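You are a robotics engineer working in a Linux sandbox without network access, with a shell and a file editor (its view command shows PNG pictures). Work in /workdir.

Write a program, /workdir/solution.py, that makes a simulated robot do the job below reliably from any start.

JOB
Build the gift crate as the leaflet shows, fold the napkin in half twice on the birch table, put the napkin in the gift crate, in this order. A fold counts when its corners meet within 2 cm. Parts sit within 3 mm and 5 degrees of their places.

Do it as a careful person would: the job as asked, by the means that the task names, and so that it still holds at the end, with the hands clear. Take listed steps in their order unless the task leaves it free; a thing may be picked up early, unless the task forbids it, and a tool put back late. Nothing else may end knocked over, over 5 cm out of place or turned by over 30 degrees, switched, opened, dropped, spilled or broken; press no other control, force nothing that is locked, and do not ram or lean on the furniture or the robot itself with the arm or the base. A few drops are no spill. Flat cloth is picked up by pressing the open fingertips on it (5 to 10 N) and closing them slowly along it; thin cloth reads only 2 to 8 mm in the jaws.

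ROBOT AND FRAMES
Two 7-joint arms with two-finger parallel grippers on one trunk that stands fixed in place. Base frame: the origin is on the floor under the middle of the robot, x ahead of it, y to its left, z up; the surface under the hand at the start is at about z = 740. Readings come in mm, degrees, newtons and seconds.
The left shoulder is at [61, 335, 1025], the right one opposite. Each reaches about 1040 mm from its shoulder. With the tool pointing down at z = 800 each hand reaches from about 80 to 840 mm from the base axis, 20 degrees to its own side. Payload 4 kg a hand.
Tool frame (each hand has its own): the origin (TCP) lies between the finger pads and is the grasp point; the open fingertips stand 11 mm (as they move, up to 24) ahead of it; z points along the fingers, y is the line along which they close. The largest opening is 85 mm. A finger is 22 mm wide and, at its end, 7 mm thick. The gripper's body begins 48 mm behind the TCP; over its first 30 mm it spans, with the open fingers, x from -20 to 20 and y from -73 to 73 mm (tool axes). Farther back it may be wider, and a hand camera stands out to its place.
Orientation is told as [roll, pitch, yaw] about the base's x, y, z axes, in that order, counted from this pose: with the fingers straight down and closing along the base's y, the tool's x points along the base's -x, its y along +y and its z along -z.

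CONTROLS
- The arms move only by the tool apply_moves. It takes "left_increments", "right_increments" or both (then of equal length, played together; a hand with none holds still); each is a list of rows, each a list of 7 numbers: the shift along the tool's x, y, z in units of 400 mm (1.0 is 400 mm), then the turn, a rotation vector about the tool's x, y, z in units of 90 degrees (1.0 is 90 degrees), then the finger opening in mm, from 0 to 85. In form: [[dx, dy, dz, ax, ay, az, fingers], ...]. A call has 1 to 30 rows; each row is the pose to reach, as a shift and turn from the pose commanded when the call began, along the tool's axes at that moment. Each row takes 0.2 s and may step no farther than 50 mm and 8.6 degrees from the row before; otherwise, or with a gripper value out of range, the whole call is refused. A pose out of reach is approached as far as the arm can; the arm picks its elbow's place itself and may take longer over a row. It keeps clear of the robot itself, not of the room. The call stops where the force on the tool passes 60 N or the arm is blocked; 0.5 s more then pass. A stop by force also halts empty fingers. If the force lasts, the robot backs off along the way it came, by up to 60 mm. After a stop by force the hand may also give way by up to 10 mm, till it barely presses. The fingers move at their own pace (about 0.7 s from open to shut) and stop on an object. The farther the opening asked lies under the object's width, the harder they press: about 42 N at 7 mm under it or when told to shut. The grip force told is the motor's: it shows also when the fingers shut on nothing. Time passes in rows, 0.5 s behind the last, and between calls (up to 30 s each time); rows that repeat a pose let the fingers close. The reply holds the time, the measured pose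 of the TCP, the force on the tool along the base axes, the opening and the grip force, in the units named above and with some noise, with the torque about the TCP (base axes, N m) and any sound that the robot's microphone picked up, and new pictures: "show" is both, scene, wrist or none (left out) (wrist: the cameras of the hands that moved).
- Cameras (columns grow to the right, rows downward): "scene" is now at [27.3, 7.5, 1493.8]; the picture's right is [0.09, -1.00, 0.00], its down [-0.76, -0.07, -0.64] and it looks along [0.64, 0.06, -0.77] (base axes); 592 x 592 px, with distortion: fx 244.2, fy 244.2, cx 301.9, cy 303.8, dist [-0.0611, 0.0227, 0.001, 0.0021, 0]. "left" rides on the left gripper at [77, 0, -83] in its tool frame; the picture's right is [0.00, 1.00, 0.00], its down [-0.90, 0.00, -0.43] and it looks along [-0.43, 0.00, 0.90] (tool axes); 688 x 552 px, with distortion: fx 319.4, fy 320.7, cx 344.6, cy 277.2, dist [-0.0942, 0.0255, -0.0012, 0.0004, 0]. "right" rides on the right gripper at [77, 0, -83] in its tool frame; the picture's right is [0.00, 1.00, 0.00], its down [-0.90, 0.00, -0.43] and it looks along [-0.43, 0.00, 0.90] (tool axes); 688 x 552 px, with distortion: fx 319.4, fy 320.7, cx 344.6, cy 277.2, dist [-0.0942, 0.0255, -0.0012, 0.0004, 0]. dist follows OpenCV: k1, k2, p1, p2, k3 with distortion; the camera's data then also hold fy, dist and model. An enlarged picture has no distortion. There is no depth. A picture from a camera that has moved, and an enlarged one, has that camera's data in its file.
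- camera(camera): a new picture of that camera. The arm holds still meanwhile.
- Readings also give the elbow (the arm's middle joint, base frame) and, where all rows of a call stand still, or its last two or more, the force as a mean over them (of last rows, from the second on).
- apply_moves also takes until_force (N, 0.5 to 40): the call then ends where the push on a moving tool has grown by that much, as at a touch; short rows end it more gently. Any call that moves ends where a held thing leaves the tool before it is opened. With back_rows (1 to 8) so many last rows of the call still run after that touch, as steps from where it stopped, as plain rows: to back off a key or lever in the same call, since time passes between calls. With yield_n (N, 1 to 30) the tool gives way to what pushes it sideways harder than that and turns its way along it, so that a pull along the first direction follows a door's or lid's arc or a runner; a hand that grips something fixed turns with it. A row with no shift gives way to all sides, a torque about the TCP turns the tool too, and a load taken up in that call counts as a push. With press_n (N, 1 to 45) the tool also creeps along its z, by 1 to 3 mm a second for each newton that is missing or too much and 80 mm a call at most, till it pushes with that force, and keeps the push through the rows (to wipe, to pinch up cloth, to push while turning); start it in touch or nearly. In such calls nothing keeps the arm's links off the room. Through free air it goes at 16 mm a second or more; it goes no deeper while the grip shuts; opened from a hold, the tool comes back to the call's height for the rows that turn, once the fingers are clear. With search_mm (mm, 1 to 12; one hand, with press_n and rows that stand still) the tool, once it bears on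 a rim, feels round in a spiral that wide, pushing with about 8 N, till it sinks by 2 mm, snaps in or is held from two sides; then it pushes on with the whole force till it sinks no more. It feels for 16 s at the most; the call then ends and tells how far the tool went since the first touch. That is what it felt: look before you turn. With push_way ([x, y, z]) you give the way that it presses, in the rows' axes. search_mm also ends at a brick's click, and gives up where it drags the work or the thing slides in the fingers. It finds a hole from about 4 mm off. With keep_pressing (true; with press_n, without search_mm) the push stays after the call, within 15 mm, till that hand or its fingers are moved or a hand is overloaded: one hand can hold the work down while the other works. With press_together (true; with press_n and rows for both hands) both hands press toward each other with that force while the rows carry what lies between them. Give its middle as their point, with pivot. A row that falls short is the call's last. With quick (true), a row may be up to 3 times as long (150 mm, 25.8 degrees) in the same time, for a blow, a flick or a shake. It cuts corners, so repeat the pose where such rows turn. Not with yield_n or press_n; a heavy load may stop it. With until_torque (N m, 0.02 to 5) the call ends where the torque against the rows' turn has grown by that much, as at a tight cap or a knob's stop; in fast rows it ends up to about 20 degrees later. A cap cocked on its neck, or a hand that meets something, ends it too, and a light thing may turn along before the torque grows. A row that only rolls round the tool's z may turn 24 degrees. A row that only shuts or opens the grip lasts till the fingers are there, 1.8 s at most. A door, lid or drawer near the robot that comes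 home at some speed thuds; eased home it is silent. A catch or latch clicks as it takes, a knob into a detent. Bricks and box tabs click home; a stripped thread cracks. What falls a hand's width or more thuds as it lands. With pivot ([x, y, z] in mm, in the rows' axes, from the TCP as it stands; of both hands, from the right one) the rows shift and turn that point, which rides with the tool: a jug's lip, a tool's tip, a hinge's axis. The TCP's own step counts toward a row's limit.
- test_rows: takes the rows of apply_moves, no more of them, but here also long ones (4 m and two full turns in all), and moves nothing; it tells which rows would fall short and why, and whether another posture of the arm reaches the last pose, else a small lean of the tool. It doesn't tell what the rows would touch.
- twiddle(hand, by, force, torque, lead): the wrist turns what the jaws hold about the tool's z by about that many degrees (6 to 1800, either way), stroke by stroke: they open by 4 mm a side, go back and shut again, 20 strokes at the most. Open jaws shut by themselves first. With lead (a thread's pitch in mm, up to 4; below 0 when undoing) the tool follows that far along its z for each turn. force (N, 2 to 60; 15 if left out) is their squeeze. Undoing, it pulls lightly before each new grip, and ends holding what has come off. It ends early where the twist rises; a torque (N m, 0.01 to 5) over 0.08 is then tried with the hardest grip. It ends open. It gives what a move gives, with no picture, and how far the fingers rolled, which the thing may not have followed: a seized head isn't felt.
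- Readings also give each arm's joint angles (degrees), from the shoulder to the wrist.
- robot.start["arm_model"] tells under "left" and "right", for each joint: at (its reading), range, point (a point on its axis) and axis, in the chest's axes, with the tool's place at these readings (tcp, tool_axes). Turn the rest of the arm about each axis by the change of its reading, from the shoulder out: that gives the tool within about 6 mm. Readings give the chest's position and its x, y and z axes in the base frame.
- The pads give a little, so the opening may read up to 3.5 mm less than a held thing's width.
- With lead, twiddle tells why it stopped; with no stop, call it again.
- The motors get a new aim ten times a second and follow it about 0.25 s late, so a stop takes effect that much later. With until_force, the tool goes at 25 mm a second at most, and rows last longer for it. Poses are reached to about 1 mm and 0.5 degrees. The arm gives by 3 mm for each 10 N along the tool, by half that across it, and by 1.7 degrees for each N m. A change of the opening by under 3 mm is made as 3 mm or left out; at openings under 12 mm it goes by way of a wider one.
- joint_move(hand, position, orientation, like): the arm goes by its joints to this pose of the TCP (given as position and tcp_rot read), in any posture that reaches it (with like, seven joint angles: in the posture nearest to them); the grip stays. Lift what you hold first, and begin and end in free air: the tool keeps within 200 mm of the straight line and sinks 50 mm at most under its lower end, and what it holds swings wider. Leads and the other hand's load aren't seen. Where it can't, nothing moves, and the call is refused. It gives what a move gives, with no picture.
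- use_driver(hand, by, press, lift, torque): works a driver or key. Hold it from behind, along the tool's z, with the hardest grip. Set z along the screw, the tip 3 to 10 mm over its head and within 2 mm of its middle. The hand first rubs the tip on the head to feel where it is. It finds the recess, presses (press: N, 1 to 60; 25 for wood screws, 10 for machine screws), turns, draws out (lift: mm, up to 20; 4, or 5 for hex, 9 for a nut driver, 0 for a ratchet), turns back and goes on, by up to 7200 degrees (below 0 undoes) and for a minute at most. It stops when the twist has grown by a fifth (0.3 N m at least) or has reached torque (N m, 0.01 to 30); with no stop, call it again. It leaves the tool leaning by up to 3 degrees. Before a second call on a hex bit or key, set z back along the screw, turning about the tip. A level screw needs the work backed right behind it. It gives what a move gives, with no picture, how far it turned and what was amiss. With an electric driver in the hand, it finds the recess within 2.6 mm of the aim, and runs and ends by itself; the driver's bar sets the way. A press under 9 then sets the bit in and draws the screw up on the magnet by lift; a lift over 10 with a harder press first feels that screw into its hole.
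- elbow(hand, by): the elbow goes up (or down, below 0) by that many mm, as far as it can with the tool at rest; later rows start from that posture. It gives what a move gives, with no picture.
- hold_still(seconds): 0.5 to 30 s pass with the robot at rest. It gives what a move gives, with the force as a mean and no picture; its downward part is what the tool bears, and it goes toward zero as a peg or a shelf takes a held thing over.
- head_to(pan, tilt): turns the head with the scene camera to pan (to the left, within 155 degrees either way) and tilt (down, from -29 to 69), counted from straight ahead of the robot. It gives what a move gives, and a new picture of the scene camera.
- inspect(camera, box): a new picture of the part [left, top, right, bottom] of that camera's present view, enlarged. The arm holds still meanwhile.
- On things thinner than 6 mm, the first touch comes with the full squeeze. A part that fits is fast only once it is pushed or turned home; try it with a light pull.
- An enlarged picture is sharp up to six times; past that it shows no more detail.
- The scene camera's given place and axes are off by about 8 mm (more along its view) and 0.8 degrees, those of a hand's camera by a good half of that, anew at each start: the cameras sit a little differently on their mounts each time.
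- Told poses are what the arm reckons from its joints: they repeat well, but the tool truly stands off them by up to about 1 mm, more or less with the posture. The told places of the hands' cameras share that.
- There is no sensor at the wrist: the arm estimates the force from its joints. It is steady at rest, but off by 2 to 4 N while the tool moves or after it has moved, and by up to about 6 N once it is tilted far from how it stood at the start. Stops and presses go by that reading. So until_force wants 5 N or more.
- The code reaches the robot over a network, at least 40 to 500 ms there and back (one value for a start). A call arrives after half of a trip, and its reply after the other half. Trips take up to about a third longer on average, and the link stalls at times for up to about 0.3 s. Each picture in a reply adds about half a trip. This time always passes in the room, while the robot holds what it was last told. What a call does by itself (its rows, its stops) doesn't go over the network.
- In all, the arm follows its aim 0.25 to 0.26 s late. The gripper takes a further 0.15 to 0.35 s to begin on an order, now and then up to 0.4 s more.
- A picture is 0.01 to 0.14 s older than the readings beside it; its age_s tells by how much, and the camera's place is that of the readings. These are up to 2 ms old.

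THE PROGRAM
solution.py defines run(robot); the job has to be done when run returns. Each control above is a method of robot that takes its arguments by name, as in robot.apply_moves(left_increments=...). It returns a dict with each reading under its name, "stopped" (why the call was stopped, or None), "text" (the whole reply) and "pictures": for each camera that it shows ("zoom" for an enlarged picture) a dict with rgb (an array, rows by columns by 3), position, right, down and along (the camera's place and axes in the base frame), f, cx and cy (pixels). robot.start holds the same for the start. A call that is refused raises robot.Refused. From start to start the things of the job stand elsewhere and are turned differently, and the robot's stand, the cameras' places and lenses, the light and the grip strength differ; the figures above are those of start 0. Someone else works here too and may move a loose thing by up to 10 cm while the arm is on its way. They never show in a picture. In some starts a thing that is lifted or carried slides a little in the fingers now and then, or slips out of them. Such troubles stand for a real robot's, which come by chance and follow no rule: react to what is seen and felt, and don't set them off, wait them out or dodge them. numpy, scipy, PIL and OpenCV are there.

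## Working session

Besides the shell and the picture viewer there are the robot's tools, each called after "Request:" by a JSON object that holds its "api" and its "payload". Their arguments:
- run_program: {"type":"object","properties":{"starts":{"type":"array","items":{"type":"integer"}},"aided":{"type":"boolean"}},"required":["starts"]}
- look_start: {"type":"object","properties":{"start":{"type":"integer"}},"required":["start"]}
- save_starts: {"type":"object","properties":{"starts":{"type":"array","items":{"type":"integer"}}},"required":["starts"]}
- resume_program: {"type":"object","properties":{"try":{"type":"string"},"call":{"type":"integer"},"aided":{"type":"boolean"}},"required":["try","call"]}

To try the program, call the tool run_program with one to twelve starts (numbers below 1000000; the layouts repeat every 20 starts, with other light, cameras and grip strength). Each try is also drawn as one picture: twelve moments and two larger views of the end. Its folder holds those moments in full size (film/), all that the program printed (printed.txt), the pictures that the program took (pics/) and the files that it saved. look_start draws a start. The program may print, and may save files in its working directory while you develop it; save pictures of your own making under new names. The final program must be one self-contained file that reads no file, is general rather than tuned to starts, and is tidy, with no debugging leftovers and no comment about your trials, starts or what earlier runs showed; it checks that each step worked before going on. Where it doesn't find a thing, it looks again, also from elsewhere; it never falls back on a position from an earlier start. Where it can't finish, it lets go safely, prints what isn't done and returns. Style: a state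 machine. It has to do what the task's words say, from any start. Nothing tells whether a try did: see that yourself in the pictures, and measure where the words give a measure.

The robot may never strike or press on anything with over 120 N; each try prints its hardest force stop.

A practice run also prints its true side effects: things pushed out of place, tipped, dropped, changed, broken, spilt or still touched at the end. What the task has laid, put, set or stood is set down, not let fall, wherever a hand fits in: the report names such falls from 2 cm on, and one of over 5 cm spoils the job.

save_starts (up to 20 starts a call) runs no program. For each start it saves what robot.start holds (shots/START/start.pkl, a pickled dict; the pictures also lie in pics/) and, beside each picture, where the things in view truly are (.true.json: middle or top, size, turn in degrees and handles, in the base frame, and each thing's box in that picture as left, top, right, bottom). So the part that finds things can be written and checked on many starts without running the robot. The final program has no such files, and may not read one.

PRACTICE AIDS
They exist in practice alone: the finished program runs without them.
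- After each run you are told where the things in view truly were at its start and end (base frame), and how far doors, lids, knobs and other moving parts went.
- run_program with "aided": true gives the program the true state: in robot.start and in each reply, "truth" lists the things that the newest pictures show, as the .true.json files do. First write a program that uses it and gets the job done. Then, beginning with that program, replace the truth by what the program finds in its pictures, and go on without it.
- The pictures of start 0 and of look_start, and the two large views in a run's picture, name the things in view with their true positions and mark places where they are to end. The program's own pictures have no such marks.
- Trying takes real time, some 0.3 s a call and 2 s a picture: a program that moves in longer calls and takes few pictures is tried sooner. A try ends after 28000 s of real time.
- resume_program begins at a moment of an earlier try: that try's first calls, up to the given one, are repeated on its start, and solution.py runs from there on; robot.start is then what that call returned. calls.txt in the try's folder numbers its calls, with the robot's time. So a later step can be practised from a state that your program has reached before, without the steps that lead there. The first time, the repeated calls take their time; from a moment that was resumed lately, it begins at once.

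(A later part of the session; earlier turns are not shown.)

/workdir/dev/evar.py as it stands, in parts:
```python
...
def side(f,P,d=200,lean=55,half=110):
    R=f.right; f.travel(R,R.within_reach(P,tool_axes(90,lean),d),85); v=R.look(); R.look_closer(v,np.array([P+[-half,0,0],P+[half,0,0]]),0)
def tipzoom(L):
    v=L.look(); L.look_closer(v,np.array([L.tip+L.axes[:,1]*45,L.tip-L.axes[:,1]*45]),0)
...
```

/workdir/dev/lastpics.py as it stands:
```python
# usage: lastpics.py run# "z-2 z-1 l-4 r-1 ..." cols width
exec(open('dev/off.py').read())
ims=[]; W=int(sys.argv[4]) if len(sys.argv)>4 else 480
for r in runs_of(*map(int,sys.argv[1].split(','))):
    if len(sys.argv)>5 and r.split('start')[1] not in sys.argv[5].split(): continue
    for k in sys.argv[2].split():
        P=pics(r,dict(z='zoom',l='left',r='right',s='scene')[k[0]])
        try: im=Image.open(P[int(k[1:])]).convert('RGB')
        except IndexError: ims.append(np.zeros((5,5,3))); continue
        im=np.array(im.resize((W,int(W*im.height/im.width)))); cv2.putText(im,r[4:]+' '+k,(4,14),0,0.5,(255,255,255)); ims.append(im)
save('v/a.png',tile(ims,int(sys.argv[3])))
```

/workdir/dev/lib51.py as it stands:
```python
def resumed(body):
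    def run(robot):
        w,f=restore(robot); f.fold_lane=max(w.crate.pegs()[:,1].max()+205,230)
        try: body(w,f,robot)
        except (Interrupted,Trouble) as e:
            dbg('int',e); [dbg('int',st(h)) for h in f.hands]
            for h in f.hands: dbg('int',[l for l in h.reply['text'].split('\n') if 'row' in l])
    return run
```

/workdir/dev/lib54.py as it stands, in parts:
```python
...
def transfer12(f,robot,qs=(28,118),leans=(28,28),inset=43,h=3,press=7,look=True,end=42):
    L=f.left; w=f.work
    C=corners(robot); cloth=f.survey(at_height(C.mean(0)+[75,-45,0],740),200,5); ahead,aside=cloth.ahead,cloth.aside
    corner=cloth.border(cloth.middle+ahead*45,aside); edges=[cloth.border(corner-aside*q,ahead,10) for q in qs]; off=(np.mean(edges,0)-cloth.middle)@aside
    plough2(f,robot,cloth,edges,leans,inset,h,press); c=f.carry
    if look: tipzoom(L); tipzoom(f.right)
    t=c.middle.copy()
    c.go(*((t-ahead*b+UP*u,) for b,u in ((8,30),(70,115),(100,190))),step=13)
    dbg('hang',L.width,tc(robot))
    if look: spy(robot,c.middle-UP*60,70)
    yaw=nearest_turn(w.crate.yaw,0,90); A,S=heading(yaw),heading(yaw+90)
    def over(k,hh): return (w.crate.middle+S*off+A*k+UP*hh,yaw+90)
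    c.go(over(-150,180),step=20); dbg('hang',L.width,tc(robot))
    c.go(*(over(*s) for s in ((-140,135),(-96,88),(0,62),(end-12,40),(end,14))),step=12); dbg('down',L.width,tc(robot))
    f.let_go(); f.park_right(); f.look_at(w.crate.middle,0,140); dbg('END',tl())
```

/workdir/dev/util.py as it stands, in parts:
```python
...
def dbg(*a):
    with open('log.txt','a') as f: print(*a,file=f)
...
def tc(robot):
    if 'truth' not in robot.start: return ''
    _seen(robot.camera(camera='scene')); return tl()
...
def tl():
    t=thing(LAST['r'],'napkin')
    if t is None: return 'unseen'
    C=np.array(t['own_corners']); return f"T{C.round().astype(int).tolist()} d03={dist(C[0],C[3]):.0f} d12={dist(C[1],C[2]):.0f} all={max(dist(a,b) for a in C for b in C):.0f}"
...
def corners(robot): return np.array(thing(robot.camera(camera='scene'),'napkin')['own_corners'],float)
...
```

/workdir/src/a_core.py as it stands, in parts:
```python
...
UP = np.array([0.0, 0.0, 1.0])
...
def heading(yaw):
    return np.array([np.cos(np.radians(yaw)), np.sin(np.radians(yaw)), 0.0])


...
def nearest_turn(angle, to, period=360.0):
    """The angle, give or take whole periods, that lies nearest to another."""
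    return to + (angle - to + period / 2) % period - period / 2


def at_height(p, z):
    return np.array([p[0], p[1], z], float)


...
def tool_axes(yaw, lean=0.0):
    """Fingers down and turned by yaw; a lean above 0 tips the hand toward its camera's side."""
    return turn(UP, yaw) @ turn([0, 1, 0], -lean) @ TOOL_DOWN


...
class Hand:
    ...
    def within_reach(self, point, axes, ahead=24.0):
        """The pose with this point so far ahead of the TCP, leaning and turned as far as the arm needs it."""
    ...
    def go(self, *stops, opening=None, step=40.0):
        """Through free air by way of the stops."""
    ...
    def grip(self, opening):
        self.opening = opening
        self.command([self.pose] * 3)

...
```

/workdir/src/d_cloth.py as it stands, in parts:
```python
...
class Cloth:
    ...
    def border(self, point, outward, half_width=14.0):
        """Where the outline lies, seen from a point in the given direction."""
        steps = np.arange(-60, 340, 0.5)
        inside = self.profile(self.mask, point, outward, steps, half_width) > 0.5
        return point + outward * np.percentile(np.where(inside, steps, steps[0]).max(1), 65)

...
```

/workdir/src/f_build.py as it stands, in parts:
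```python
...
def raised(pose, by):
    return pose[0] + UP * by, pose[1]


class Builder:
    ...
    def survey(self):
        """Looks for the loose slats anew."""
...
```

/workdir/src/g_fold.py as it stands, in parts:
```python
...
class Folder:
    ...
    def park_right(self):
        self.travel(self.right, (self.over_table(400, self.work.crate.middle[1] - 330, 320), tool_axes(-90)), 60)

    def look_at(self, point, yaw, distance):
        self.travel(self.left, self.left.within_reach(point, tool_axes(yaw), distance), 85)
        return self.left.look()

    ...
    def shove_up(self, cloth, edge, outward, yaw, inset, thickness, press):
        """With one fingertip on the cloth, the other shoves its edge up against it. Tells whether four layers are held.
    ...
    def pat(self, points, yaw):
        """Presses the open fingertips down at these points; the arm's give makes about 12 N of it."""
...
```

```bash
cd /workdir; sed -n 37,50p dev/old/lib51.py; sed -n 148,156p dev/old/lib51.py; sed -n 186,201p dev/old/lib51.py; sed -n 219,228p dev/old/lib51.py; sed -n 260,280p dev/old/lib51.py; sed -n 33,57p dev/old/lib52.py
```

```text
def transfer(f,robot,inset=30):
    C=corners(robot); cloth=f.survey(at_height(C.mean(0)+[75,-70,0],740),200,5); ahead,aside=cloth.ahead,cloth.aside
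    x=C[:,0]; F=np.array([(x.min()+x.max())/2,np.median(C[:,1])-16,743])
    P=cloth.border(cloth.border(cloth.middle-ahead*55,-aside)+aside*15,-ahead,8)-ahead*4
    dbg('ends',F,P)
    plough(f,[F,P],-ahead,(180,-180),(14,-5),inset=inset); c=f.carry; crate=f.work.crate
    c.go((c.middle+ahead*10+UP*30,),(c.middle+ahead*80+UP*120,),(c.middle+ahead*100+UP*185,)); spy(robot,c.middle-UP*60,50)
    yaw=nearest_turn(crate.yaw,0,90)
    def stop(a,h): return crate.middle+heading(yaw)*a+UP*h, yaw*0.7+90
    c.go((at_height(c.middle,crate.middle[2]+200),),stop(60,200),step=18)
    c.go(stop(72,140)); spy(robot,c.middle-UP*60,50)
    c.go(stop(55,112),stop(10,75),stop(-35,35),stop(-50,7)); dbg('down',tc(robot))
    f.let_go(); dbg('IN',tc(robot),crate.middle,yaw)
    f.travel(f.right,(f.over_table(400,crate.middle[1]-330,320),tool_axes(-90)),60); f.look_at(crate.middle,0,160)
def transfer4(f,robot,inset=30,ends=(18,14),leans=(12,-5),roll=3):
    cloth=f.survey(f.carry.middle-[0,50,0],200,5); ahead,aside=cloth.ahead,cloth.aside; mark(robot,'quarter')
    inside=cloth.middle+ahead*50
    pts=[cloth.border(cloth.border(inside,way)-way*e,ahead,10) for way,e in zip((aside,-aside),ends)]
    plough(f,pts,ahead,(180,-180),leans,inset=inset,roll=roll); c=f.carry
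    c.go((c.middle-ahead*10+UP*30,),(c.middle-ahead*70+UP*185,))
    lane=300; c.go((f.from_edge(-15,lane,185),90),step=18); spy(robot,c.middle-UP*60,55)
    c.go(*((f.from_edge(a,lane,h),) for a,h in ((-15,80),(24,40),(120,25),(200,6))))
    f.let_go(); dbg('IN',tc(robot)); f.survey(f.carry.middle-[50,0,0],200,5)
def transfer5(f,robot,flip,fin=16,height=8,inset=30,leans=(8,-10),roll=4):
    C=corners(robot); cloth=f.survey(at_height(C.mean(0)+[75,-70,0],740),200,5); ahead,aside=cloth.ahead,cloth.aside; mark(robot,'quarter')
    x=C[:,0]; F=np.array([x.max()-4,np.median(C[:,1])-fin,743])
    P=cloth.border(cloth.border(cloth.middle-ahead*55,-aside)+aside*15,-ahead,8)-ahead*3
    plough(f,[F,P],-ahead,(180,-180),leans,inset=inset,margin=13,roll=roll); c=f.carry; m=c.middle.copy(); m[1]=min(m[1],300)
    def at(a,h): return (at_height(m+ahead*a,740+h),)
    c.go((c.middle+ahead*10+UP*30,),at(80,120),at(100,185))
    if flip:
        c.go(at(-45,185),at(-45,135),at(-28,108),at(15,72),at(60,35),at(80,height)); dbg('down',tc(robot))
        for h in f.hands: h.opening=36
        command_all({h:[h.pose]*3 for h in f.hands})
        go_together(f.hands,[[h.within_reach(h.tip+ahead*22+UP*15,h.axes) for h in f.hands]],10); f.withdraw()
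    else:
        c.go(at(110,140),at(93,112),at(48,75),at(3,35),at(-12,height)); dbg('down',tc(robot)); f.let_go()
    dbg('IN',tc(robot)); f.park_right(); f.look_at(at_height(corners(robot).mean(0),745),90,90)
    return (-ahead if flip else ahead),-aside
def transfer6(f,robot,inset=36,ends=(14,14),roll=5,press=7,lift=72):
    cloth=f.survey(f.carry.middle*[1,0,1]+[0,f.fold_lane+75,0],200,5); ahead,aside=cloth.ahead,cloth.aside; mark(robot,'quarter')
    inside=cloth.middle-aside*50
    pts=[cloth.border(cloth.border(inside,way)-way*e,-aside,10) for way,e in zip((ahead,-ahead),ends)]
    plough(f,pts,-aside,(180,0),(5,7),inset=inset,roll=roll,press=press); c=f.carry; crate=f.work.crate
    yaw=nearest_turn(crate.yaw,0,90)
    def stop(a,h): return crate.middle+heading(yaw+90)*a+UP*h, yaw
    c.go((c.middle-aside*12+UP*15,),stop(150,lift),stop(80,lift),stop(-20,lift-15),stop(-50,30),stop(inset-86,8)); dbg('down',tc(robot))
    f.let_go(); dbg('IN',tc(robot),crate.middle,yaw)
    f.travel(f.right,(f.over_table(400,crate.middle[1]-330,320),tool_axes(-90)),60); f.look_at(crate.middle,0,130)
def transfer7(f,robot,spine,insets=(24,30),at=12,lift=72):
    """spine: -90 right side, 0 far side"""
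    C=corners(robot).mean(0)
    cloth=f.survey(at_height(C+([75,-70,0] if spine else [70,75,0]),740),200,5); mark(robot,'quarter')
    out=heading(cloth.yaw+spine); along=heading(cloth.yaw+spine+90)
    inside=cloth.middle+out*50
    pts=[cloth.border(cloth.border(cloth.middle+way*55,out,10)-out*at,way,8)+way*e for way,e in zip((along,-along),(0,4))]
    plough2(f,pts,[along,-along],(90,-90) if spine else (180,0),insets,rolls=(4,4),leans=(-8,0) if spine else (0,0)); c=f.carry; crate=f.work.crate
    yaw=nearest_turn(crate.yaw,0,90)
    def stop(a,h): return crate.middle+heading(yaw+90)*a+UP*h, yaw
    if spine: c.go((c.middle+out*12+UP*15,),stop(150,lift))
    else: c.go((c.middle+UP*15+out*5,),(c.middle+UP*170-out*60,)); c.go(stop(200,170),stop(190,130),stop(150,lift),step=18)
    c.go(stop(80,lift),stop(-20,lift-15),stop(-50,30),stop(-68,8)); dbg('down',tc(robot))
    f.let_go(); dbg('IN',tc(robot),crate.middle,yaw)
    f.travel(f.right,(f.over_table(400,crate.middle[1]-330,320),tool_axes(-90)),60); f.look_at(crate.middle,0,130)
def transfer8(f,robot,h=3,inset=43,fin=14,press=7,margin=10,lean=35,look=False,dress='pw'):
    L=f.left; C=corners(robot); cloth=f.survey(at_height(C.mean(0)+[75,-70,0],740),200,5); ahead,aside=cloth.ahead,cloth.aside
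    F=np.array([np.median(C[:,0]),np.median(C[:,1])-fin,743])
    ax,=plough3(f,[L],[F],-ahead,[90],[0],inset=inset,h=h,press=press,margin=margin)
    t=L.tip.copy(); crate=f.work.crate; yaw=nearest_turn(crate.yaw,0,90)
    def at(p,a): return L.within_reach(p,a)
    def tilt(s,a=ax,x=ahead): return turn(x,lean*s)@a
    d=(ahead-aside)/2**.5
    L.go(at(t+d*10+UP*30,ax),step=12); dbg('up30',L.width,tc(robot))
    L.go(at(t+d*90+UP*150,tilt(.6)),at(t+d*140+UP*245,tilt(1)),step=14); dbg('hang',L.width,tc(robot))
    if look: spy(robot,L.tip-UP*90,70)
    f.travel(f.right,(f.over_table(400,crate.middle[1]-330,320),tool_axes(-90)),60)
    A,S=heading(yaw),heading(yaw+90); a2=tool_axes(yaw+90)
    def stop(k,hh,s): return at(crate.middle+A*(k-48)+S*(62-k)+UP*hh,tilt(s,a2,A))
    L.go(stop(85,245,1),step=20); L.go(stop(105,195,1),step=14)
    if look: spy(robot,L.tip-UP*90,70)
    L.go(stop(85,160,.85),stop(45,100,.55),stop(12,40,.2),stop(0,8,0),step=12); dbg('down',L.width,tc(robot))
    L.grip(36); L.go(raised(L.pose,80),step=15); dbg('IN',tc(robot),crate.middle,yaw)
    def spot(k,s,hh): return at(crate.middle+A*(k-48)+S*(62-s)+UP*hh,a2)
    for d in dress:
        if d=='p':
            L.go(spot(-12,0,50),opening=0); L.go(spot(-12,0,14),step=12); L.feel(*spot(-12,0,-6),7); L.go(spot(-12,0,50),step=15); dbg('pat',tc(robot))
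        if d=='w':
            L.go(spot(30,0,50),opening=0); L.go(spot(30,0,14),step=12); L.feel(*spot(30,0,-6),5); z=L.tip[2]-crate.middle[2]+3; L.go(spot(30,0,z),spot(-22,0,z),spot(-22,0,50),step=8); dbg('wipe',z,tc(robot))
    f.look_at(crate.middle-A*40+S*50,90,70)
```

```bash
cd /workdir; for r in $(seq 75 110); do n=$(ls -d runs/${r}_* | wc -l); d=$(ls -d runs/${r}_* | head -1); t=$(sed -n '/^def mark/,$p' $d/solution.py | grep -v "^def \|^LAYOUTS\|^SAVED" | tail -12 | grep -o "transfer[0-9]*([^)]*)" | tail -1); e=$(for d in runs/${r}_*; do grep -h "^END\|^IN " $d/log.txt 2>/dev/null | tail -1 | grep -o "all=[0-9]*" | cut -c5-; done | tr '\n' ' '); echo "$r n=$n $t :: $e"; done
```

```text
75 n=0  :: 
76 n=0  :: 
77 n=0  :: 
78 n=0  :: 
79 n=0  :: 
80 n=0  :: 
81 n=0  :: 
82 n=0  :: 
83 n=0  :: 
84 n=0  :: 
85 n=0  :: 
86 n=0  :: 
87 n=0  :: 
88 n=0  :: 
89 n=0  :: 
90 n=0  :: 
91 n=0  :: 
92 n=0  :: 
93 n=0  :: 
94 n=0  :: 
95 n=0  :: 
96 n=0  :: 
97 n=0  :: 
98 n=0  :: 
99 n=0  :: 
100 n=1 transfer8(f,robot,**V) :: 18 
101 n=1 transfer8(f,robot,**V) :: 29 
102 n=1  :: 
103 n=1 transfer8(f,robot,**V) :: 42 
104 n=1 transfer8(f,robot,**V) :: 30 
105 n=1 transfer9(f,robot,**V) :: 20 
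106 n=1 transfer9(f,robot,**V) :: 47 
107 n=12 transfer9(f,robot,**T) :: 175 15 29 22 36 24 29 51 25 61 46 26 
108 n=1  :: 
109 n=1  :: 
110 n=1  :: ls: cannot access 'runs/75_*': No such file or directory
ls: cannot access 'runs/75_*': No such file or directory
sed: can't read /solution.py: No such file or directory
ls: cannot access 'runs/76_*': No such file or directory
ls: cannot access 'runs/76_*': No such file or directory
sed: can't read /solution.py: No such file or directory
ls: cannot access 'runs/77_*': No such file or directory
ls: cannot access 'runs/77_*': No such file or directory
sed: can't read /solution.py: No such file or directory
ls: cannot access 'runs/78_*': No such file or directory
ls: cannot access 'runs/78_*': No such file or directory
sed: can't read /solution.py: No such file or directory
ls: cannot access 'runs/79_*': No such file or directory
ls: cannot access 'runs/79_*': No such file or directory
sed: can't read /solution.py: No such file or directory
ls: cannot access 'runs/80_*': No such file or directory
ls: cannot access 'runs/80_*': No such file or directory
sed: can't read /solution.py: No such file or directory
ls: cannot access 'runs/81_*': No such file or directory
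ls: cannot access 'runs/81_*': No such file or directory
sed: can't read /solution.py: No such file or directory
ls: cannot access 'runs/82_*': No such file or directory
ls: cannot access 'runs/82_*': No such file or directory
sed: can't read /solution.py: No such file or directory
ls: cannot access 'runs/83_*': No such file or directory
ls: cannot access 'runs/83_*': No such file or directory
sed: can't read /solution.py: No such file or directory
ls: cannot access 'runs/84_*': No such file or directory
ls: cannot access 'runs/84_*': No such file or directory
sed: can't read /solution.py: No such file or directory
ls: cannot access 'runs/85_*': No such file or directory
ls: cannot access 'runs/85_*': No such file or directory
sed: can't read /solution.py: No such file or directory
ls: cannot access 'runs/86_*': No such file or directory
ls: cannot access 'runs/86_*': No such file or directory
sed: can't read /solution.py: No such file or directory
ls: cannot access 'runs/87_*': No such file or directory
ls: cannot access 'runs/87_*': No such file or directory
sed: can't read /solution.py: No such file or directory
ls: cannot access 'runs/88_*': No such file or directory
ls: cannot access 'runs/88_*': No such file or directory
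sed: can't read /solution.py: No such file or directory
ls: cannot access 'runs/89_*': No such file or directory
ls: cannot access 'runs/89_*': No such file or directory
sed: can't read /solution.py: No such file or directory
ls: cannot access 'runs/90_*': No such file or directory
ls: cannot access 'runs/90_*': No such file or directory
sed: can't read /solution.py: No such file or directory
ls: cannot access 'runs/91_*': No such file or directory
ls: cannot access 'runs/91_*': No such file or directory
sed: can't read /solution.py: No such file or directory
ls: cannot access 'runs/92_*': No such file or directory
ls: cannot access 'runs/92_*': No such file or directory
sed: can't read /solution.py: No such file or directory
ls: cannot access 'runs/93_*': No such file or directory
ls: cannot access 'runs/93_*': No such file or directory
sed: can't read /solution.py: No such file or directory
ls: cannot access 'runs/94_*': No such file or directory
ls: cannot access 'runs/94_*': No such file or directory
sed: can't read /solution.py: No such file or directory
ls: cannot access 'runs/95_*': No such file or directory
ls: cannot access 'runs/95_*': No such file or directory
sed: can't read /solution.py: No such file or directory
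ls: cannot access 'runs/96_*': No such file or directory
ls: cannot access 'runs/96_*': No such file or directory
sed: can't read /solution.py: No such file or directory
ls: cannot access 'runs/97_*': No such file or directory
ls: cannot access 'runs/97_*': No such file or directory
sed: can't read /solution.py: No such file or directory
ls: cannot access 'runs/98_*': No such file or directory
ls: cannot access 'runs/98_*': No such file or directory
sed: can't read /solution.py: No such file or directory
ls: cannot access 'runs/99_*': No such file or directory
ls: cannot access 'runs/99_*': No such file or directory
sed: can't read /solution.py: No such file or directory
```

```bash
cd /workdir; cat >> dev/lib54.py <<'E'
def transfer13(f,robot,a=55,inset=40,h=3,press=7,look=True,end=42,pats=True):
    global FOUR_LAYERS
    FOUR_LAYERS=(0.5,24); L=f.left; w=f.work
    C=corners(robot); cloth=f.survey(at_height(C.mean(0)+[75,-45,0],740),200,5); ahead,aside=cloth.ahead,cloth.aside
    corner=cloth.border(cloth.middle+aside*45,-ahead); edge=cloth.border(corner+ahead*a,aside,10)+aside*4; off=(edge-cloth.middle)@ahead
    if not f.shove_up(cloth,edge,aside,180,inset,h,press): return
    if look: tipzoom(L)
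    t=L.tip; ax=L.axes
    L.go(*(L.within_reach(t-aside*b+UP*u,ax) for b,u in ((8,30),(70,115),(100,175))),step=13)
    dbg('hang',L.width,tc(robot))
    yaw=nearest_turn(w.crate.yaw,0,90); A,S=heading(yaw),heading(yaw+90)
    def over(k,hh): return L.within_reach(w.crate.middle-A*off+S*k+UP*hh,tool_axes(yaw))
    L.go(over(160,175),step=20); dbg('hang',L.width,tc(robot))
    if look: side(f,L.tip-UP*80,230,60); f.park_right()
    L.go(*(over(*s) for s in ((150,130),(96,80),(0,55),(12-end,36),(-end,8))),step=12); dbg('down',L.width,tc(robot))
    L.grip(36); L.go(raised(L.pose,80),step=15); f.look_at(w.crate.middle,0,140); dbg('IN',tl())
    if pats:
        f.pat([w.crate.middle-S*60+A*k for k in (45,25,-35,-55)],yaw+90); f.look_at(w.crate.middle,0,140); dbg('END',tl())
E
bash dev/rs e60 113_start228 "T=transfer13; V=dict()"
```

```text
(no output)
```

Request:
{"api": "resume_program", "payload": {"try": "113_start228", "call": 501, "aided": true}}

```text
start 228: the program ran to its end; ended at 804 s after 49 calls; force stops 0; side effects: none; picture: runs/119_start228/film.png
truly, at the start (base frame, mm): gift crate middle [404.0, -46.0, 770.0], turned -92.0 degrees; purple slat middle [237.0, -272.0, 752.0], turned 94.0 degrees; purple slat middle [284.0, -320.0, 752.0], turned -90.0 degrees; orange slat middle [461.0, -318.0, 752.0], turned -90.0 degrees; orange slat middle [497.0, -320.0, 752.0], turned -90.0 degrees; purple slat middle [319.0, -322.0, 752.0], turned -90.0 degrees; purple slat middle [355.0, -318.0, 752.0], turned -90.0 degrees; orange slat middle [532.0, -322.0, 752.0], turned -90.0 degrees; orange slat middle [707.0, -320.0, 744.0], turned -62.0 degrees; purple slat middle [390.0, -320.0, 752.0], turned -90.0 degrees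; purple slat middle [426.0, -322.0, 752.0], turned -90.0 degrees; napkin middle [657.0, 411.0, 759.0], its own corners [[565.0, 490.0, 745.0], [593.0, 310.0, 756.0], [746.0, 329.0, 745.0], [724.0, 509.0, 745.0]], 30% lying open; birch table top [498.0, 100.0, 740.0], turned -90.0 degrees; gift crate top [404.0, -46.0, 751.0], turned -92.0 degrees; crate leaflet middle [666.0, 60.0, 873.0], turned -91.0 degrees; slat board middle [408.0, -320.0, 744.0], turned -90.0 degrees
truly, at the end (base frame, mm): gift crate middle [405.0, -46.0, 770.0], turned -93.0 degrees; purple slat middle [301.0, -41.0, 791.0], turned 87.0 degrees; purple slat middle [508.0, -51.0, 791.0], turned -93.0 degrees; orange slat middle [410.0, 58.0, 764.0], turned 177.0 degrees; orange slat middle [401.0, -150.0, 764.0], turned 177.0 degrees; purple slat middle [509.0, -51.0, 773.0], turned -92.0 degrees; purple slat middle [301.0, -41.0, 773.0], turned -93.0 degrees; orange slat middle [409.0, 59.0, 782.0], turned 177.0 degrees; orange slat middle [400.0, -149.0, 782.0], turned 177.0 degrees; purple slat middle [509.0, -51.0, 755.0], turned -93.0 degrees; purple slat middle [300.0, -41.0, 755.0], turned -93.0 degrees; napkin middle [425.0, -10.0, 764.0], its own corners [[462.0, -115.0, 752.0], [475.0, -128.0, 752.0], [480.0, -123.0, 755.0], [523.0, 92.0, 741.0]], 33% lying open; gift crate top [405.0, -46.0, 751.0], turned -93.0 degrees; crate leaflet middle [666.0, 60.0, 873.0], turned -91.0 degrees; slat board middle [408.0, -320.0, 744.0], turned -90.0 degrees
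```

```bash
cd /workdir; cat runs/119_*/log.txt | tail -n +5 | cut -c1-260; rm -f v/a.png; python3 dev/lastpics.py 119 "z0 z1 l-2 l-1" 2 600
```

```text
tray [658.89 409.67 755.49] 9.0
survey 22881 16 (4, 4) [392. 382. 745.] 3 152 147 T[[322, 451, 742], [314, 458, 742], [315, 450, 746], [324, 449, 741]] d03=3 d12=9 all=13
still 0 0
plough 3.2 [372.9 427.6 742.9] T[[337, 440, 760], [328, 444, 771], [320, 437, 770], [325, 444, 741]] d03=23 d12=11 all=30
hang 2.8 T[[339, 342, 928], [329, 353, 932], [322, 325, 944], [321, 445, 741]] d03=214 d12=31 all=236
hang 2.8 T[[466, 100, 937], [479, 94, 948], [489, 109, 949], [523, 195, 741]] d03=225 d12=18 all=234
down 2.8 T[[459, -102, 772], [468, -112, 785], [477, -108, 784], [524, 93, 741]] d03=208 d12=10 all=217
IN T[[460, -114, 752], [473, -128, 752], [479, -123, 756], [523, 92, 741]] d03=216 d12=9 all=226
END T[[462, -115, 752], [475, -128, 752], [480, -123, 755], [523, 92, 741]] d03=216 d12=8 all=225
```

View /workdir/v/a.png

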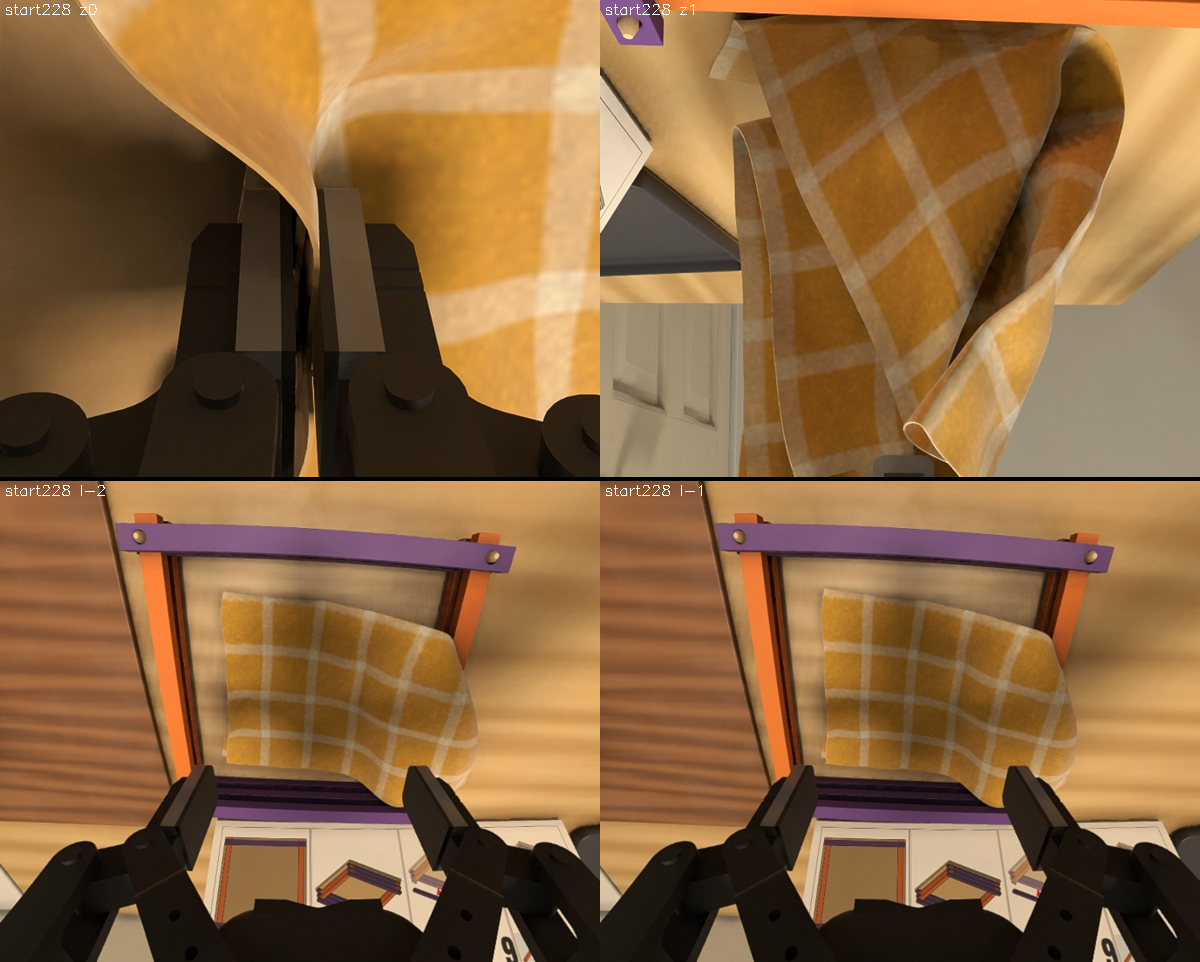

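```bash
cd /workdir; python3 dev/uv.py 113,111,112 hang | awk '/^start/{printf "\n%s %s", substr($0,6,4), substr($0,index($0,"{"),40); next} {sub(/^ +/,""); if ($1=="pat") p=$0; else if ($1=="plo" && $3!="half") {q=$0; n++} else if ($1=="han") printf "\n   %s\n   %s (n=%d)\n   %s",p,q,n,$0; else if ($1=="END") {printf "\n   %s",$0; n=0}}' | head -150
```

```text
220  {Q_BACK: 65}
221  {Q_BACK: 48}
   pat 2,-3,0 | 8,9,0 | -2,6,7  =13
   plo 3.7 1,-2,0 | 5,8,0 | -2,-3,7  =15 (n=3)
   han 8,-2,16 | 15,25,14 | 11,32,28  =44
   END 11,-1,1 | 11,4,1 | 6,-6,6  =12
222  {Q_BACK: 65}
   pat -10,4,-1 | 8,-9,5 | -9,9,1  =25
   plo 5.0 -10,4,-1 | 7,-7,5 | -10,10,1  =24 (n=1)
   han -1,1,13 | 24,19,32 | 13,19,23  =44
   END 9,-14,-2 | 29,-30,2 | 19,-15,-1  =41
223  {Q_BACK: 48}
   pat 7,-1,1 | 8,10,0 | -2,8,7  =14
   plo 3.9 7,0,1 | 5,11,0 | 1,0,7  =14 (n=3)
   han 14,16,2 | 11,42,0 | 2,44,10  =45
   END 15,7,1 | 10,9,1 | 0,2,5  =17
224  {Q_BACK: 65}
   pat 5,1,1 | 3,12,0 | -5,11,7  =15
   plo 3.6 5,0,1 | 3,12,0 | -4,3,8  =14 (n=1)
   han 11,-4,15 | 5,33,3 | 3,32,14  =39
   END 10,-2,1 | 2,12,0 | -3,5,8  =17
225  {Q_BACK: 48}
   pat 4,-2,0 | 6,10,-1 | -7,7,6  =15
   plo 2.8 3,-2,0 | 4,10,-1 | -7,2,7  =16 (n=1)
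   han 10,3,19 | 7,19,22 | 0,29,34  =45
   END 25,-25,-2 | 16,-23,-2 | 1,-22,4  =36
226  {Q_BACK: 65}
227  {Q_BACK: 48}
   pat 1,-4,0 | 7,7,0 | -1,2,7  =13
   plo 5.7 1,-5,1 | 5,7,0 | -2,-1,8  =13 (n=3)
   han 9,5,10 | -1,34,5 | -4,35,19  =40
   END 15,-9,0 | 18,-8,4 | 12,-17,6  =22
228  {Q_BACK: 65}
   pat 2,2,1 | 9,10,1 | 1,9,5  =13
   plo 4.0 2,1,1 | 10,9,1 | 3,4,5  =13 (n=1)
   han 20,5,27 | 25,44,16 | 20,51,23  =59
   END 20,-17,0 | 13,-4,0 | 9,-5,3  =26
229  {Q_BACK: 48}
   pat 6,1,1 | 6,11,1 | -2,8,5  =13
   plo 3.6 6,2,1 | 5,13,1 | -4,11,5  =14 (n=1)
   han 7,0,1 | 0,25,-13 | -5,37,-1  =39
   END 11,2,1 | 0,19,0 | -4,15,6  =20
230  {Q_BACK: 65}
   pat 5,0,1 | 6,8,1 | -3,5,6  =11
   plo 4.0 5,0,1 | 5,1,2 | 2,-13,7  =15 (n=11)
   han 13,12,13 | 0,39,17 | -6,32,28  =43
   END 20,-15,-1 | 17,-17,0 | 4,-22,5  =25
231  {Q_BACK: 48}
   pat 2,-5,1 | 4,-3,2 | -7,-7,7  =13
   plo 4.7 3,-4,1 | 6,-5,2 | 9,-26,8  =29 (n=7)
   han 36,26,7 | 38,34,14 | 37,36,42  =67
   END 67,-7,-12 | 67,-16,-8 | 64,-42,-7  =77
180  {PATS: [(1, 8)]}
   pat 3,3,4 | 7,4,6 | -4,0,7  =12
   plo 4.4 2,3,4 | 5,5,6 | -9,-3,8  =16 (n=1)
   han 9,4,5 | 12,10,12 | 2,22,27  =35
   END 12,2,6 | 12,-2,6 | 1,-11,8  =17
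182  {PATS: [(-1, 8), (1, 8)]}
   pat 4,2,1 | 7,4,2 | -5,-1,7  =14
   plo 4.8 4,2,1 | 6,5,2 | -6,-4,8  =16 (n=1)
   han 12,2,10 | 2,31,10 | -6,30,23  =38
   END 13,-1,0 | 10,-2,2 | -2,-10,7  =18
184  {PATS: [(1, 8)]}
   pat 6,2,3 | 15,-10,1 | 1,-16,7  =19
   plo 2.8 7,2,2 | 15,-9,1 | 1,-18,6  =21 (n=1)
   han 11,-3,10 | 35,22,23 | 18,59,39  =73
   END 16,3,4 | 1,13,2 | -10,-13,4  =30
185  {PATS: [(-1, 8), (1, 8)]}
   pat 4,-2,0 | 3,1,4 | -9,-3,10  =16
   plo 3.9 5,-2,0 | 3,1,4 | -9,-10,8  =18 (n=1)
   han 11,-4,13 | 2,24,14 | -6,23,28  =37
   END 9,1,0 | 5,3,3 | -4,-11,12  =21
188  {PATS: [(1, 8)]}
   pat 6,1,1 | 6,3,2 | -4,0,6  =11
   plo 3.5 6,1,1 | 5,4,1 | -4,-7,7  =15 (n=1)
   han 15,18,14 | 7,28,15 | -2,26,27  =38
   END 16,-1,0 | 12,-1,2 | 1,-10,8  =19
189  {PATS: [(1, 8)]}
   pat 0,-2,1 | 1,6,1 | -13,3,8  =16
   plo 4.0 1,-1,1 | 1,4,1 | -10,-8,7  =17 (n=1)
   han 16,-4,5 | 25,16,13 | 10,25,24  =36
   END 18,-1,0 | 21,-7,1 | 0,-11,9  =23
193  {PATS: [(-1, 8), (1, 8)]}
   pat 7,-1,1 | -84,-39,4 | -186,60,1  =202
   plo 2.8 7,-1,1 | -85,-39,4 | -188,59,1  =204 (n=1)
   han -12,-6,1 | -13,7,19 | -46,64,10  =79
   END -41,-7,3 | -14,-26,5 | -158,-37,3  =162
194  {PATS: [(-1, 8), (1, 8)]}
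   pat 1,3,1 | 1,6,3 | -9,4,3  =10
   plo 3.6 0,3,1 | 1,4,3 | -8,-6,3  =13 (n=1)
   han 6,2,6 | 4,26,14 | 6,27,34  =44
   END 12,2,1 | 14,-5,2 | 8,-18,3  =20
195  {PATS: [(1, 8)]}
   pat 1,-1,1 | 3,6,2 | -10,3,8  =15
   plo 4.3 1,0,1 | 2,5,2 | -9,-6,8  =17 (n=1)
   han 5,3,6 | 3,25,12 | -3,27,30  =40
   END 11,2,1 | 13,-3,3 | 2,-15,8  =21
197  {PATS: [(-1, 8), (1, 8)]}
   pat 4,0,1 | 1,3,1 | -11,-1,8  =17
   plo 3.6 4,0,0 | 1,-5,2 | -6,-20,7  =23 (n=1)
   han 21,1,22 | 8,22,35 | 11,37,60  =71
   END 29,-18,-1 | 23,-28,0 | 19,-44,7  =49
198  {PATS: [(1, 8)]}
   pat 3,0,1 | 8,6,2 | -7,4,8  =16
   plo 4.0 4,0,1 | 8,1,2 | -2,-11,8  =17 (n=1)
   han 6,-1,5 | 10,6,12 | 6,15,30  =34
   END 13,1,2 | 15,-2,2 | 6,-14,8  =17
199  {PATS: [(-1, 8), (1, 8)]}
   pat 9,-3,0 | 24,3,0 | 13,-5,14  =24
   plo 6.8 9,-2,0 | 25,3,1 | 16,-2,11  =25 (n=1)
   han 20,-2,13 | 31,28,1 | 21,51,7  =56
   END 47,20,0 | 60,23,0 | 50,20,10  =64
200  {HALF_PRESS: (1.5, 12), QUARTER_PRESS: (
   pat 6,-1,0 | 32,-19,0 | 17,-17,2  =37
   plo 2.9 5,-1,0 | 31,-19,0 | 16,-17,2  =36 (n=1)
   han 5,35,3 | 10,50,0 | -27,26,-22  =51
   END 11,2,0 | 23,0,0 | -44,45,3  =81
201  {HALF_PRESS: (1.2, 7), QUARTER_PRESS: (2
   pat 5,-1,0 | 9,12,0 | -1,7,10  =15
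   plo 3.5 6,-1,0 | 7,7,0 | -2,-4,11  =18 (n=5)
   han 9,3,10 | 6,32,11 | -5,38,23  =45
   END 15,0,0 | 18,-2,1 | 4,-5,8  =18
202  {HALF_PRESS: (2, 16), QUARTER_PRESS: (3,
203  {HALF_PRESS: (1.5, 12), QUARTER_PRESS: (
   pat 8,-2,0 | 25,-30,4 | 4,-19,12  =39
   plo 2.8 8,0,1 | 23,-24,8 | 2,-13,11  =34 (n=1)
   han 13,-8,8 | 34,37,27 | 9,58,28  =69
   END 31,56,0 | 51,45,1 | 10,58,2  =68
206  {HALF_PRESS: (1.2, 7), QUARTER_PRESS: (2
   pat 11,1,0 | 24,-6,0 | -4,-13,4  =29
   plo 3.9 12,1,0 | 24,-6,0 | -3,-16,6  =29 (n=1)
   han 15,12,0 | 18,46,20 | -4,34,32  =53
   END 19,3,0 | 36,-8,0 | -2,-12,6  =39
207  {HALF_PRESS: (2, 16), QUARTER_PRESS: (3,
210  {HALF_PRESS: (1.5, 12), QUARTER_PRESS: (
211  {HALF_PRESS: (1.2, 7), QUARTER_PRESS: (2
212  {HALF_PRESS: (2, 16), QUARTER_PRESS: (3,
   pat 4,2,1 | 15,8,2 | 7,4,7  =17
   plo 4.0 4,1,1 | 14,4,2 | 6,1,7  =15 (n=2)
   han 17,-6,26 | 30,41,18 | 21,49,24  =58
   END 15,-4,0 | 14,7,0 | 8,3,7  =16
213  {HALF_PRESS: (1.5, 12), QUARTER_PRESS: (
   pat 6,-1,0 | 9,-2,2 | 2,-6,3  =9
   plo 3.2 6,0,0 | 9,-1,2 | 1,-10,3  =12 (n=1)
   han 23,-2,22 | 23,14,21 | 18,27,35  =48
   END 31,-20,0 | 26,-17,0 | 18,-25,3  =37
217  {HALF_PRESS: (1.2, 7), QUARTER_PRESS: (2
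   pat 4,-4,3 | 1,7,2 | -12,6,4  =19
   plo 4.4 5,-3,3 | 1,6,2 | -10,-6,4  =16 (n=3)
```

```bash
cd /workdir; sed -i 's/    if look: spy(robot,c.middle-UP\*60,70)/    if look: spy(robot,c.middle-UP*60,60)/' dev/lib54.py; bash dev/rs e60 113_start228 "T=transfer12; V=dict(qs=(22,92),leans=(32,35))"
```

```text
(no output)
```

Request:
{"api": "resume_program", "payload": {"try": "113_start228", "call": 501, "aided": true}}

```text
start 228: the program ran to its end; ended at 786 s after 42 calls; force stops 0; side effects: none; picture: runs/120_start228/film.png
truly, at the start (base frame, mm): gift crate middle [404.0, -46.0, 770.0], turned -92.0 degrees; purple slat middle [237.0, -272.0, 752.0], turned 94.0 degrees; purple slat middle [284.0, -320.0, 752.0], turned -90.0 degrees; orange slat middle [461.0, -318.0, 752.0], turned -90.0 degrees; orange slat middle [497.0, -320.0, 752.0], turned -90.0 degrees; purple slat middle [319.0, -322.0, 752.0], turned -90.0 degrees; purple slat middle [355.0, -318.0, 752.0], turned -90.0 degrees; orange slat middle [532.0, -322.0, 752.0], turned -90.0 degrees; orange slat middle [707.0, -320.0, 744.0], turned -62.0 degrees; purple slat middle [390.0, -320.0, 752.0], turned -90.0 degrees; purple slat middle [426.0, -322.0, 752.0], turned -90.0 degrees; napkin middle [657.0, 411.0, 759.0], its own corners [[565.0, 490.0, 745.0], [593.0, 310.0, 756.0], [746.0, 329.0, 745.0], [724.0, 509.0, 745.0]], 30% lying open; birch table top [498.0, 100.0, 740.0], turned -90.0 degrees; gift crate top [404.0, -46.0, 751.0], turned -92.0 degrees; crate leaflet middle [666.0, 60.0, 873.0], turned -91.0 degrees; slat board middle [408.0, -320.0, 744.0], turned -90.0 degrees
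truly, at the end (base frame, mm): gift crate middle [406.0, -46.0, 770.0], turned -92.0 degrees; purple slat middle [303.0, -42.0, 791.0], turned 88.0 degrees; purple slat middle [511.0, -50.0, 791.0], turned -92.0 degrees; orange slat middle [411.0, 58.0, 764.0], turned 178.0 degrees; orange slat middle [403.0, -150.0, 764.0], turned 178.0 degrees; purple slat middle [510.0, -50.0, 773.0], turned -92.0 degrees; purple slat middle [303.0, -42.0, 773.0], turned -92.0 degrees; orange slat middle [410.0, 58.0, 782.0], turned 178.0 degrees; orange slat middle [402.0, -149.0, 782.0], turned 178.0 degrees; purple slat middle [511.0, -50.0, 755.0], turned -92.0 degrees; purple slat middle [302.0, -42.0, 755.0], turned -92.0 degrees; napkin middle [402.0, -53.0, 756.0], its own corners [[332.0, 32.0, 752.0], [334.0, 38.0, 752.0], [345.0, 34.0, 755.0], [326.0, 13.0, 752.0]], 26% lying open; birch table top [498.0, 100.0, 740.0], turned -90.0 degrees; gift crate top [406.0, -46.0, 751.0], turned -92.0 degrees; crate leaflet middle [666.0, 60.0, 873.0], turned -91.0 degrees; slat board middle [408.0, -320.0, 744.0], turned -90.0 degrees
```

```bash
cd /workdir; cat runs/120_*/log.txt | tail -n +6 | cut -c1-260; rm -f v/a.png; python3 dev/lastpics.py 120 "l-2 z0 z1 z2 l-1" 3 520
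```

```text
survey 22881 16 (4, 4) [392. 382. 745.] 3 152 147 T[[322, 451, 742], [314, 458, 742], [315, 450, 746], [324, 449, 741]] d03=3 d12=9 all=13
hands gap 9.07211801281629
plough [4.4, 4.4] [array([434., 435., 747.]), array([432., 376., 747.])] None T[[323, 458, 741], [318, 466, 741], [327, 461, 743], [321, 453, 741]] d03=5 d12=10 all=13
carried [334. 401. 937.  88.  59.] [3.6, 3.6] T[[348, 456, 816], [330, 470, 822], [311, 468, 834], [347, 445, 809]] d03=13 d12=23 all=49
hang 3.6 T[[347, 457, 816], [331, 470, 822], [309, 467, 834], [346, 446, 808]] d03=14 d12=25 all=50
carried [255. -23. 931.  88.  59.] [3.6, 3.6] T[[267, 32, 812], [249, 44, 817], [233, 38, 831], [266, 19, 804]] d03=15 d12=22 all=47
hang 3.6 T[[269, 30, 811], [245, 42, 816], [233, 38, 831], [268, 17, 804]] d03=15 d12=20 all=49
carried [447. -29. 765.  88.  59.] [3.6, 4.0] 
down 3.6 T[[333, 33, 752], [336, 39, 752], [346, 35, 754], [327, 15, 752]] d03=19 d12=11 all=28
END T[[332, 32, 752], [334, 38, 752], [345, 34, 755], [326, 13, 752]] d03=20 d12=12 all=28
```

View /workdir/v/a.png

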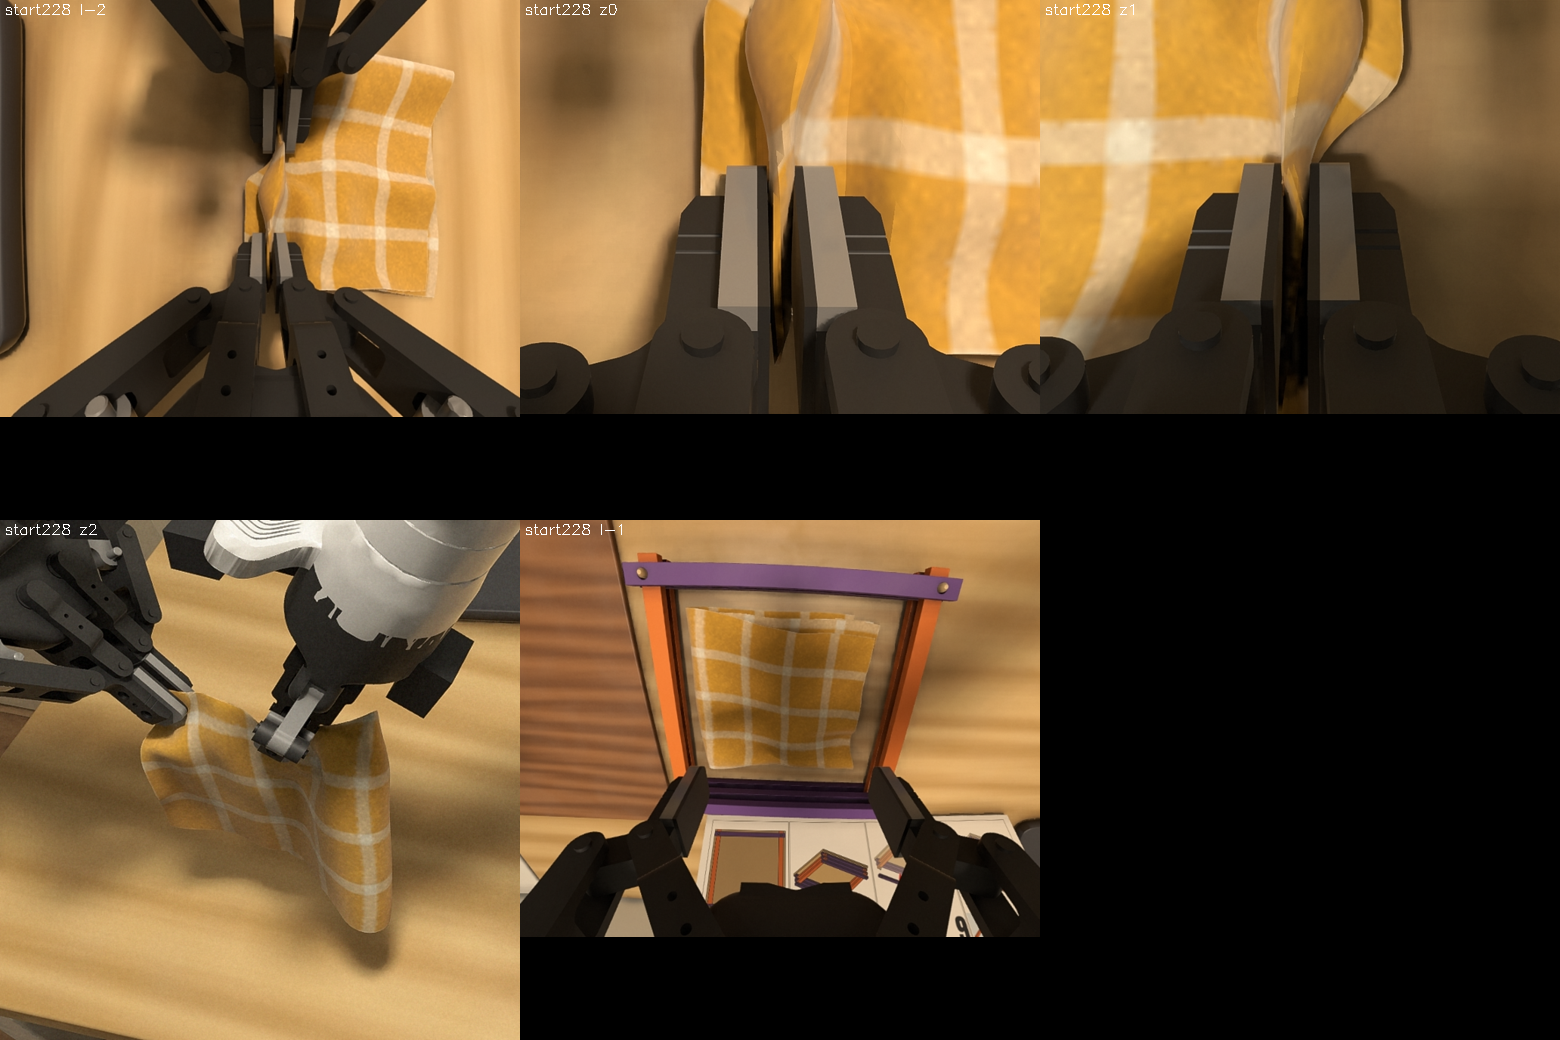

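```bash
cd /workdir; cat >> dev/lib54.py <<'E'
def transfer14(f,robot,a=75,inset=43,h=3,press=7,look=True,end=42,yaw0=180):
    global FOUR_LAYERS
    FOUR_LAYERS=(0.5,24); L=f.left; w=f.work
    C=corners(robot); cloth=f.survey(at_height(C.mean(0)+[75,-45,0],740),200,5); ahead,aside=cloth.ahead,cloth.aside
    corner=cloth.border(cloth.middle-aside*45,-ahead); edge=cloth.border(corner+ahead*a,-aside,10); off=(edge-cloth.middle)@ahead
    if not f.shove_up(cloth,edge,-aside,yaw0,inset,h,press): return
    if look: tipzoom(L)
    t=L.tip; ax=L.axes
    L.go(*(L.within_reach(t+aside*b+UP*u,ax) for b,u in ((8,30),(70,115),(100,175))),step=13)
    dbg('hang',L.width,tc(robot))
    yaw=nearest_turn(w.crate.yaw,0,90); A,S=heading(yaw),heading(yaw+90)
    def over(k,hh): return L.within_reach(w.crate.middle+A*off+S*k+UP*hh,tool_axes(yaw+yaw0))
    L.go(over(160,175),step=20); dbg('hang',L.width,tc(robot))
    if look: side(f,L.tip-UP*80,230,60); f.park_right()
    L.go(*(over(*s) for s in ((150,130),(96,80),(0,55),(12-end,36),(-end,8))),step=12); dbg('down',L.width,tc(robot))
    L.grip(36); L.go(raised(L.pose,80),step=15); f.look_at(w.crate.middle,0,140); dbg('END',tl())
E
bash dev/rs e60 113_start228 "T=transfer14; V=dict()"
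```

```text
(no output)
```

Request:
{"api": "resume_program", "payload": {"try": "113_start228", "call": 501, "aided": true}}

```text
start 228: the program ran to its end; ended at 782 s after 39 calls; force stops 0; side effects: none; picture: runs/121_start228/film.png
truly, at the start (base frame, mm): gift crate middle [404.0, -46.0, 770.0], turned -92.0 degrees; purple slat middle [237.0, -272.0, 752.0], turned 94.0 degrees; purple slat middle [284.0, -320.0, 752.0], turned -90.0 degrees; orange slat middle [461.0, -318.0, 752.0], turned -90.0 degrees; orange slat middle [497.0, -320.0, 752.0], turned -90.0 degrees; purple slat middle [319.0, -322.0, 752.0], turned -90.0 degrees; purple slat middle [355.0, -318.0, 752.0], turned -90.0 degrees; orange slat middle [532.0, -322.0, 752.0], turned -90.0 degrees; orange slat middle [707.0, -320.0, 744.0], turned -62.0 degrees; purple slat middle [390.0, -320.0, 752.0], turned -90.0 degrees; purple slat middle [426.0, -322.0, 752.0], turned -90.0 degrees; napkin middle [657.0, 411.0, 759.0], its own corners [[565.0, 490.0, 745.0], [593.0, 310.0, 756.0], [746.0, 329.0, 745.0], [724.0, 509.0, 745.0]], 30% lying open; birch table top [498.0, 100.0, 740.0], turned -90.0 degrees; gift crate top [404.0, -46.0, 751.0], turned -92.0 degrees; crate leaflet middle [666.0, 60.0, 873.0], turned -91.0 degrees; slat board middle [408.0, -320.0, 744.0], turned -90.0 degrees
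truly, at the end (base frame, mm): gift crate middle [405.0, -46.0, 770.0], turned -93.0 degrees; purple slat middle [301.0, -41.0, 791.0], turned 87.0 degrees; purple slat middle [508.0, -51.0, 791.0], turned -93.0 degrees; orange slat middle [410.0, 58.0, 764.0], turned 177.0 degrees; orange slat middle [401.0, -150.0, 764.0], turned 177.0 degrees; purple slat middle [509.0, -50.0, 773.0], turned -92.0 degrees; purple slat middle [301.0, -41.0, 773.0], turned -93.0 degrees; orange slat middle [409.0, 59.0, 782.0], turned 177.0 degrees; orange slat middle [400.0, -149.0, 782.0], turned 177.0 degrees; purple slat middle [509.0, -51.0, 755.0], turned -93.0 degrees; purple slat middle [300.0, -40.0, 755.0], turned -93.0 degrees; napkin middle [409.0, -53.0, 756.0], its own corners [[347.0, 36.0, 753.0], [348.0, 42.0, 755.0], [342.0, 27.0, 759.0], [351.0, 34.0, 752.0]], 25% lying open; birch table top [498.0, 100.0, 740.0], turned -90.0 degrees; gift crate top [405.0, -46.0, 751.0], turned -93.0 degrees; crate leaflet middle [666.0, 60.0, 873.0], turned -91.0 degrees; slat board middle [408.0, -320.0, 744.0], turned -90.0 degrees
```

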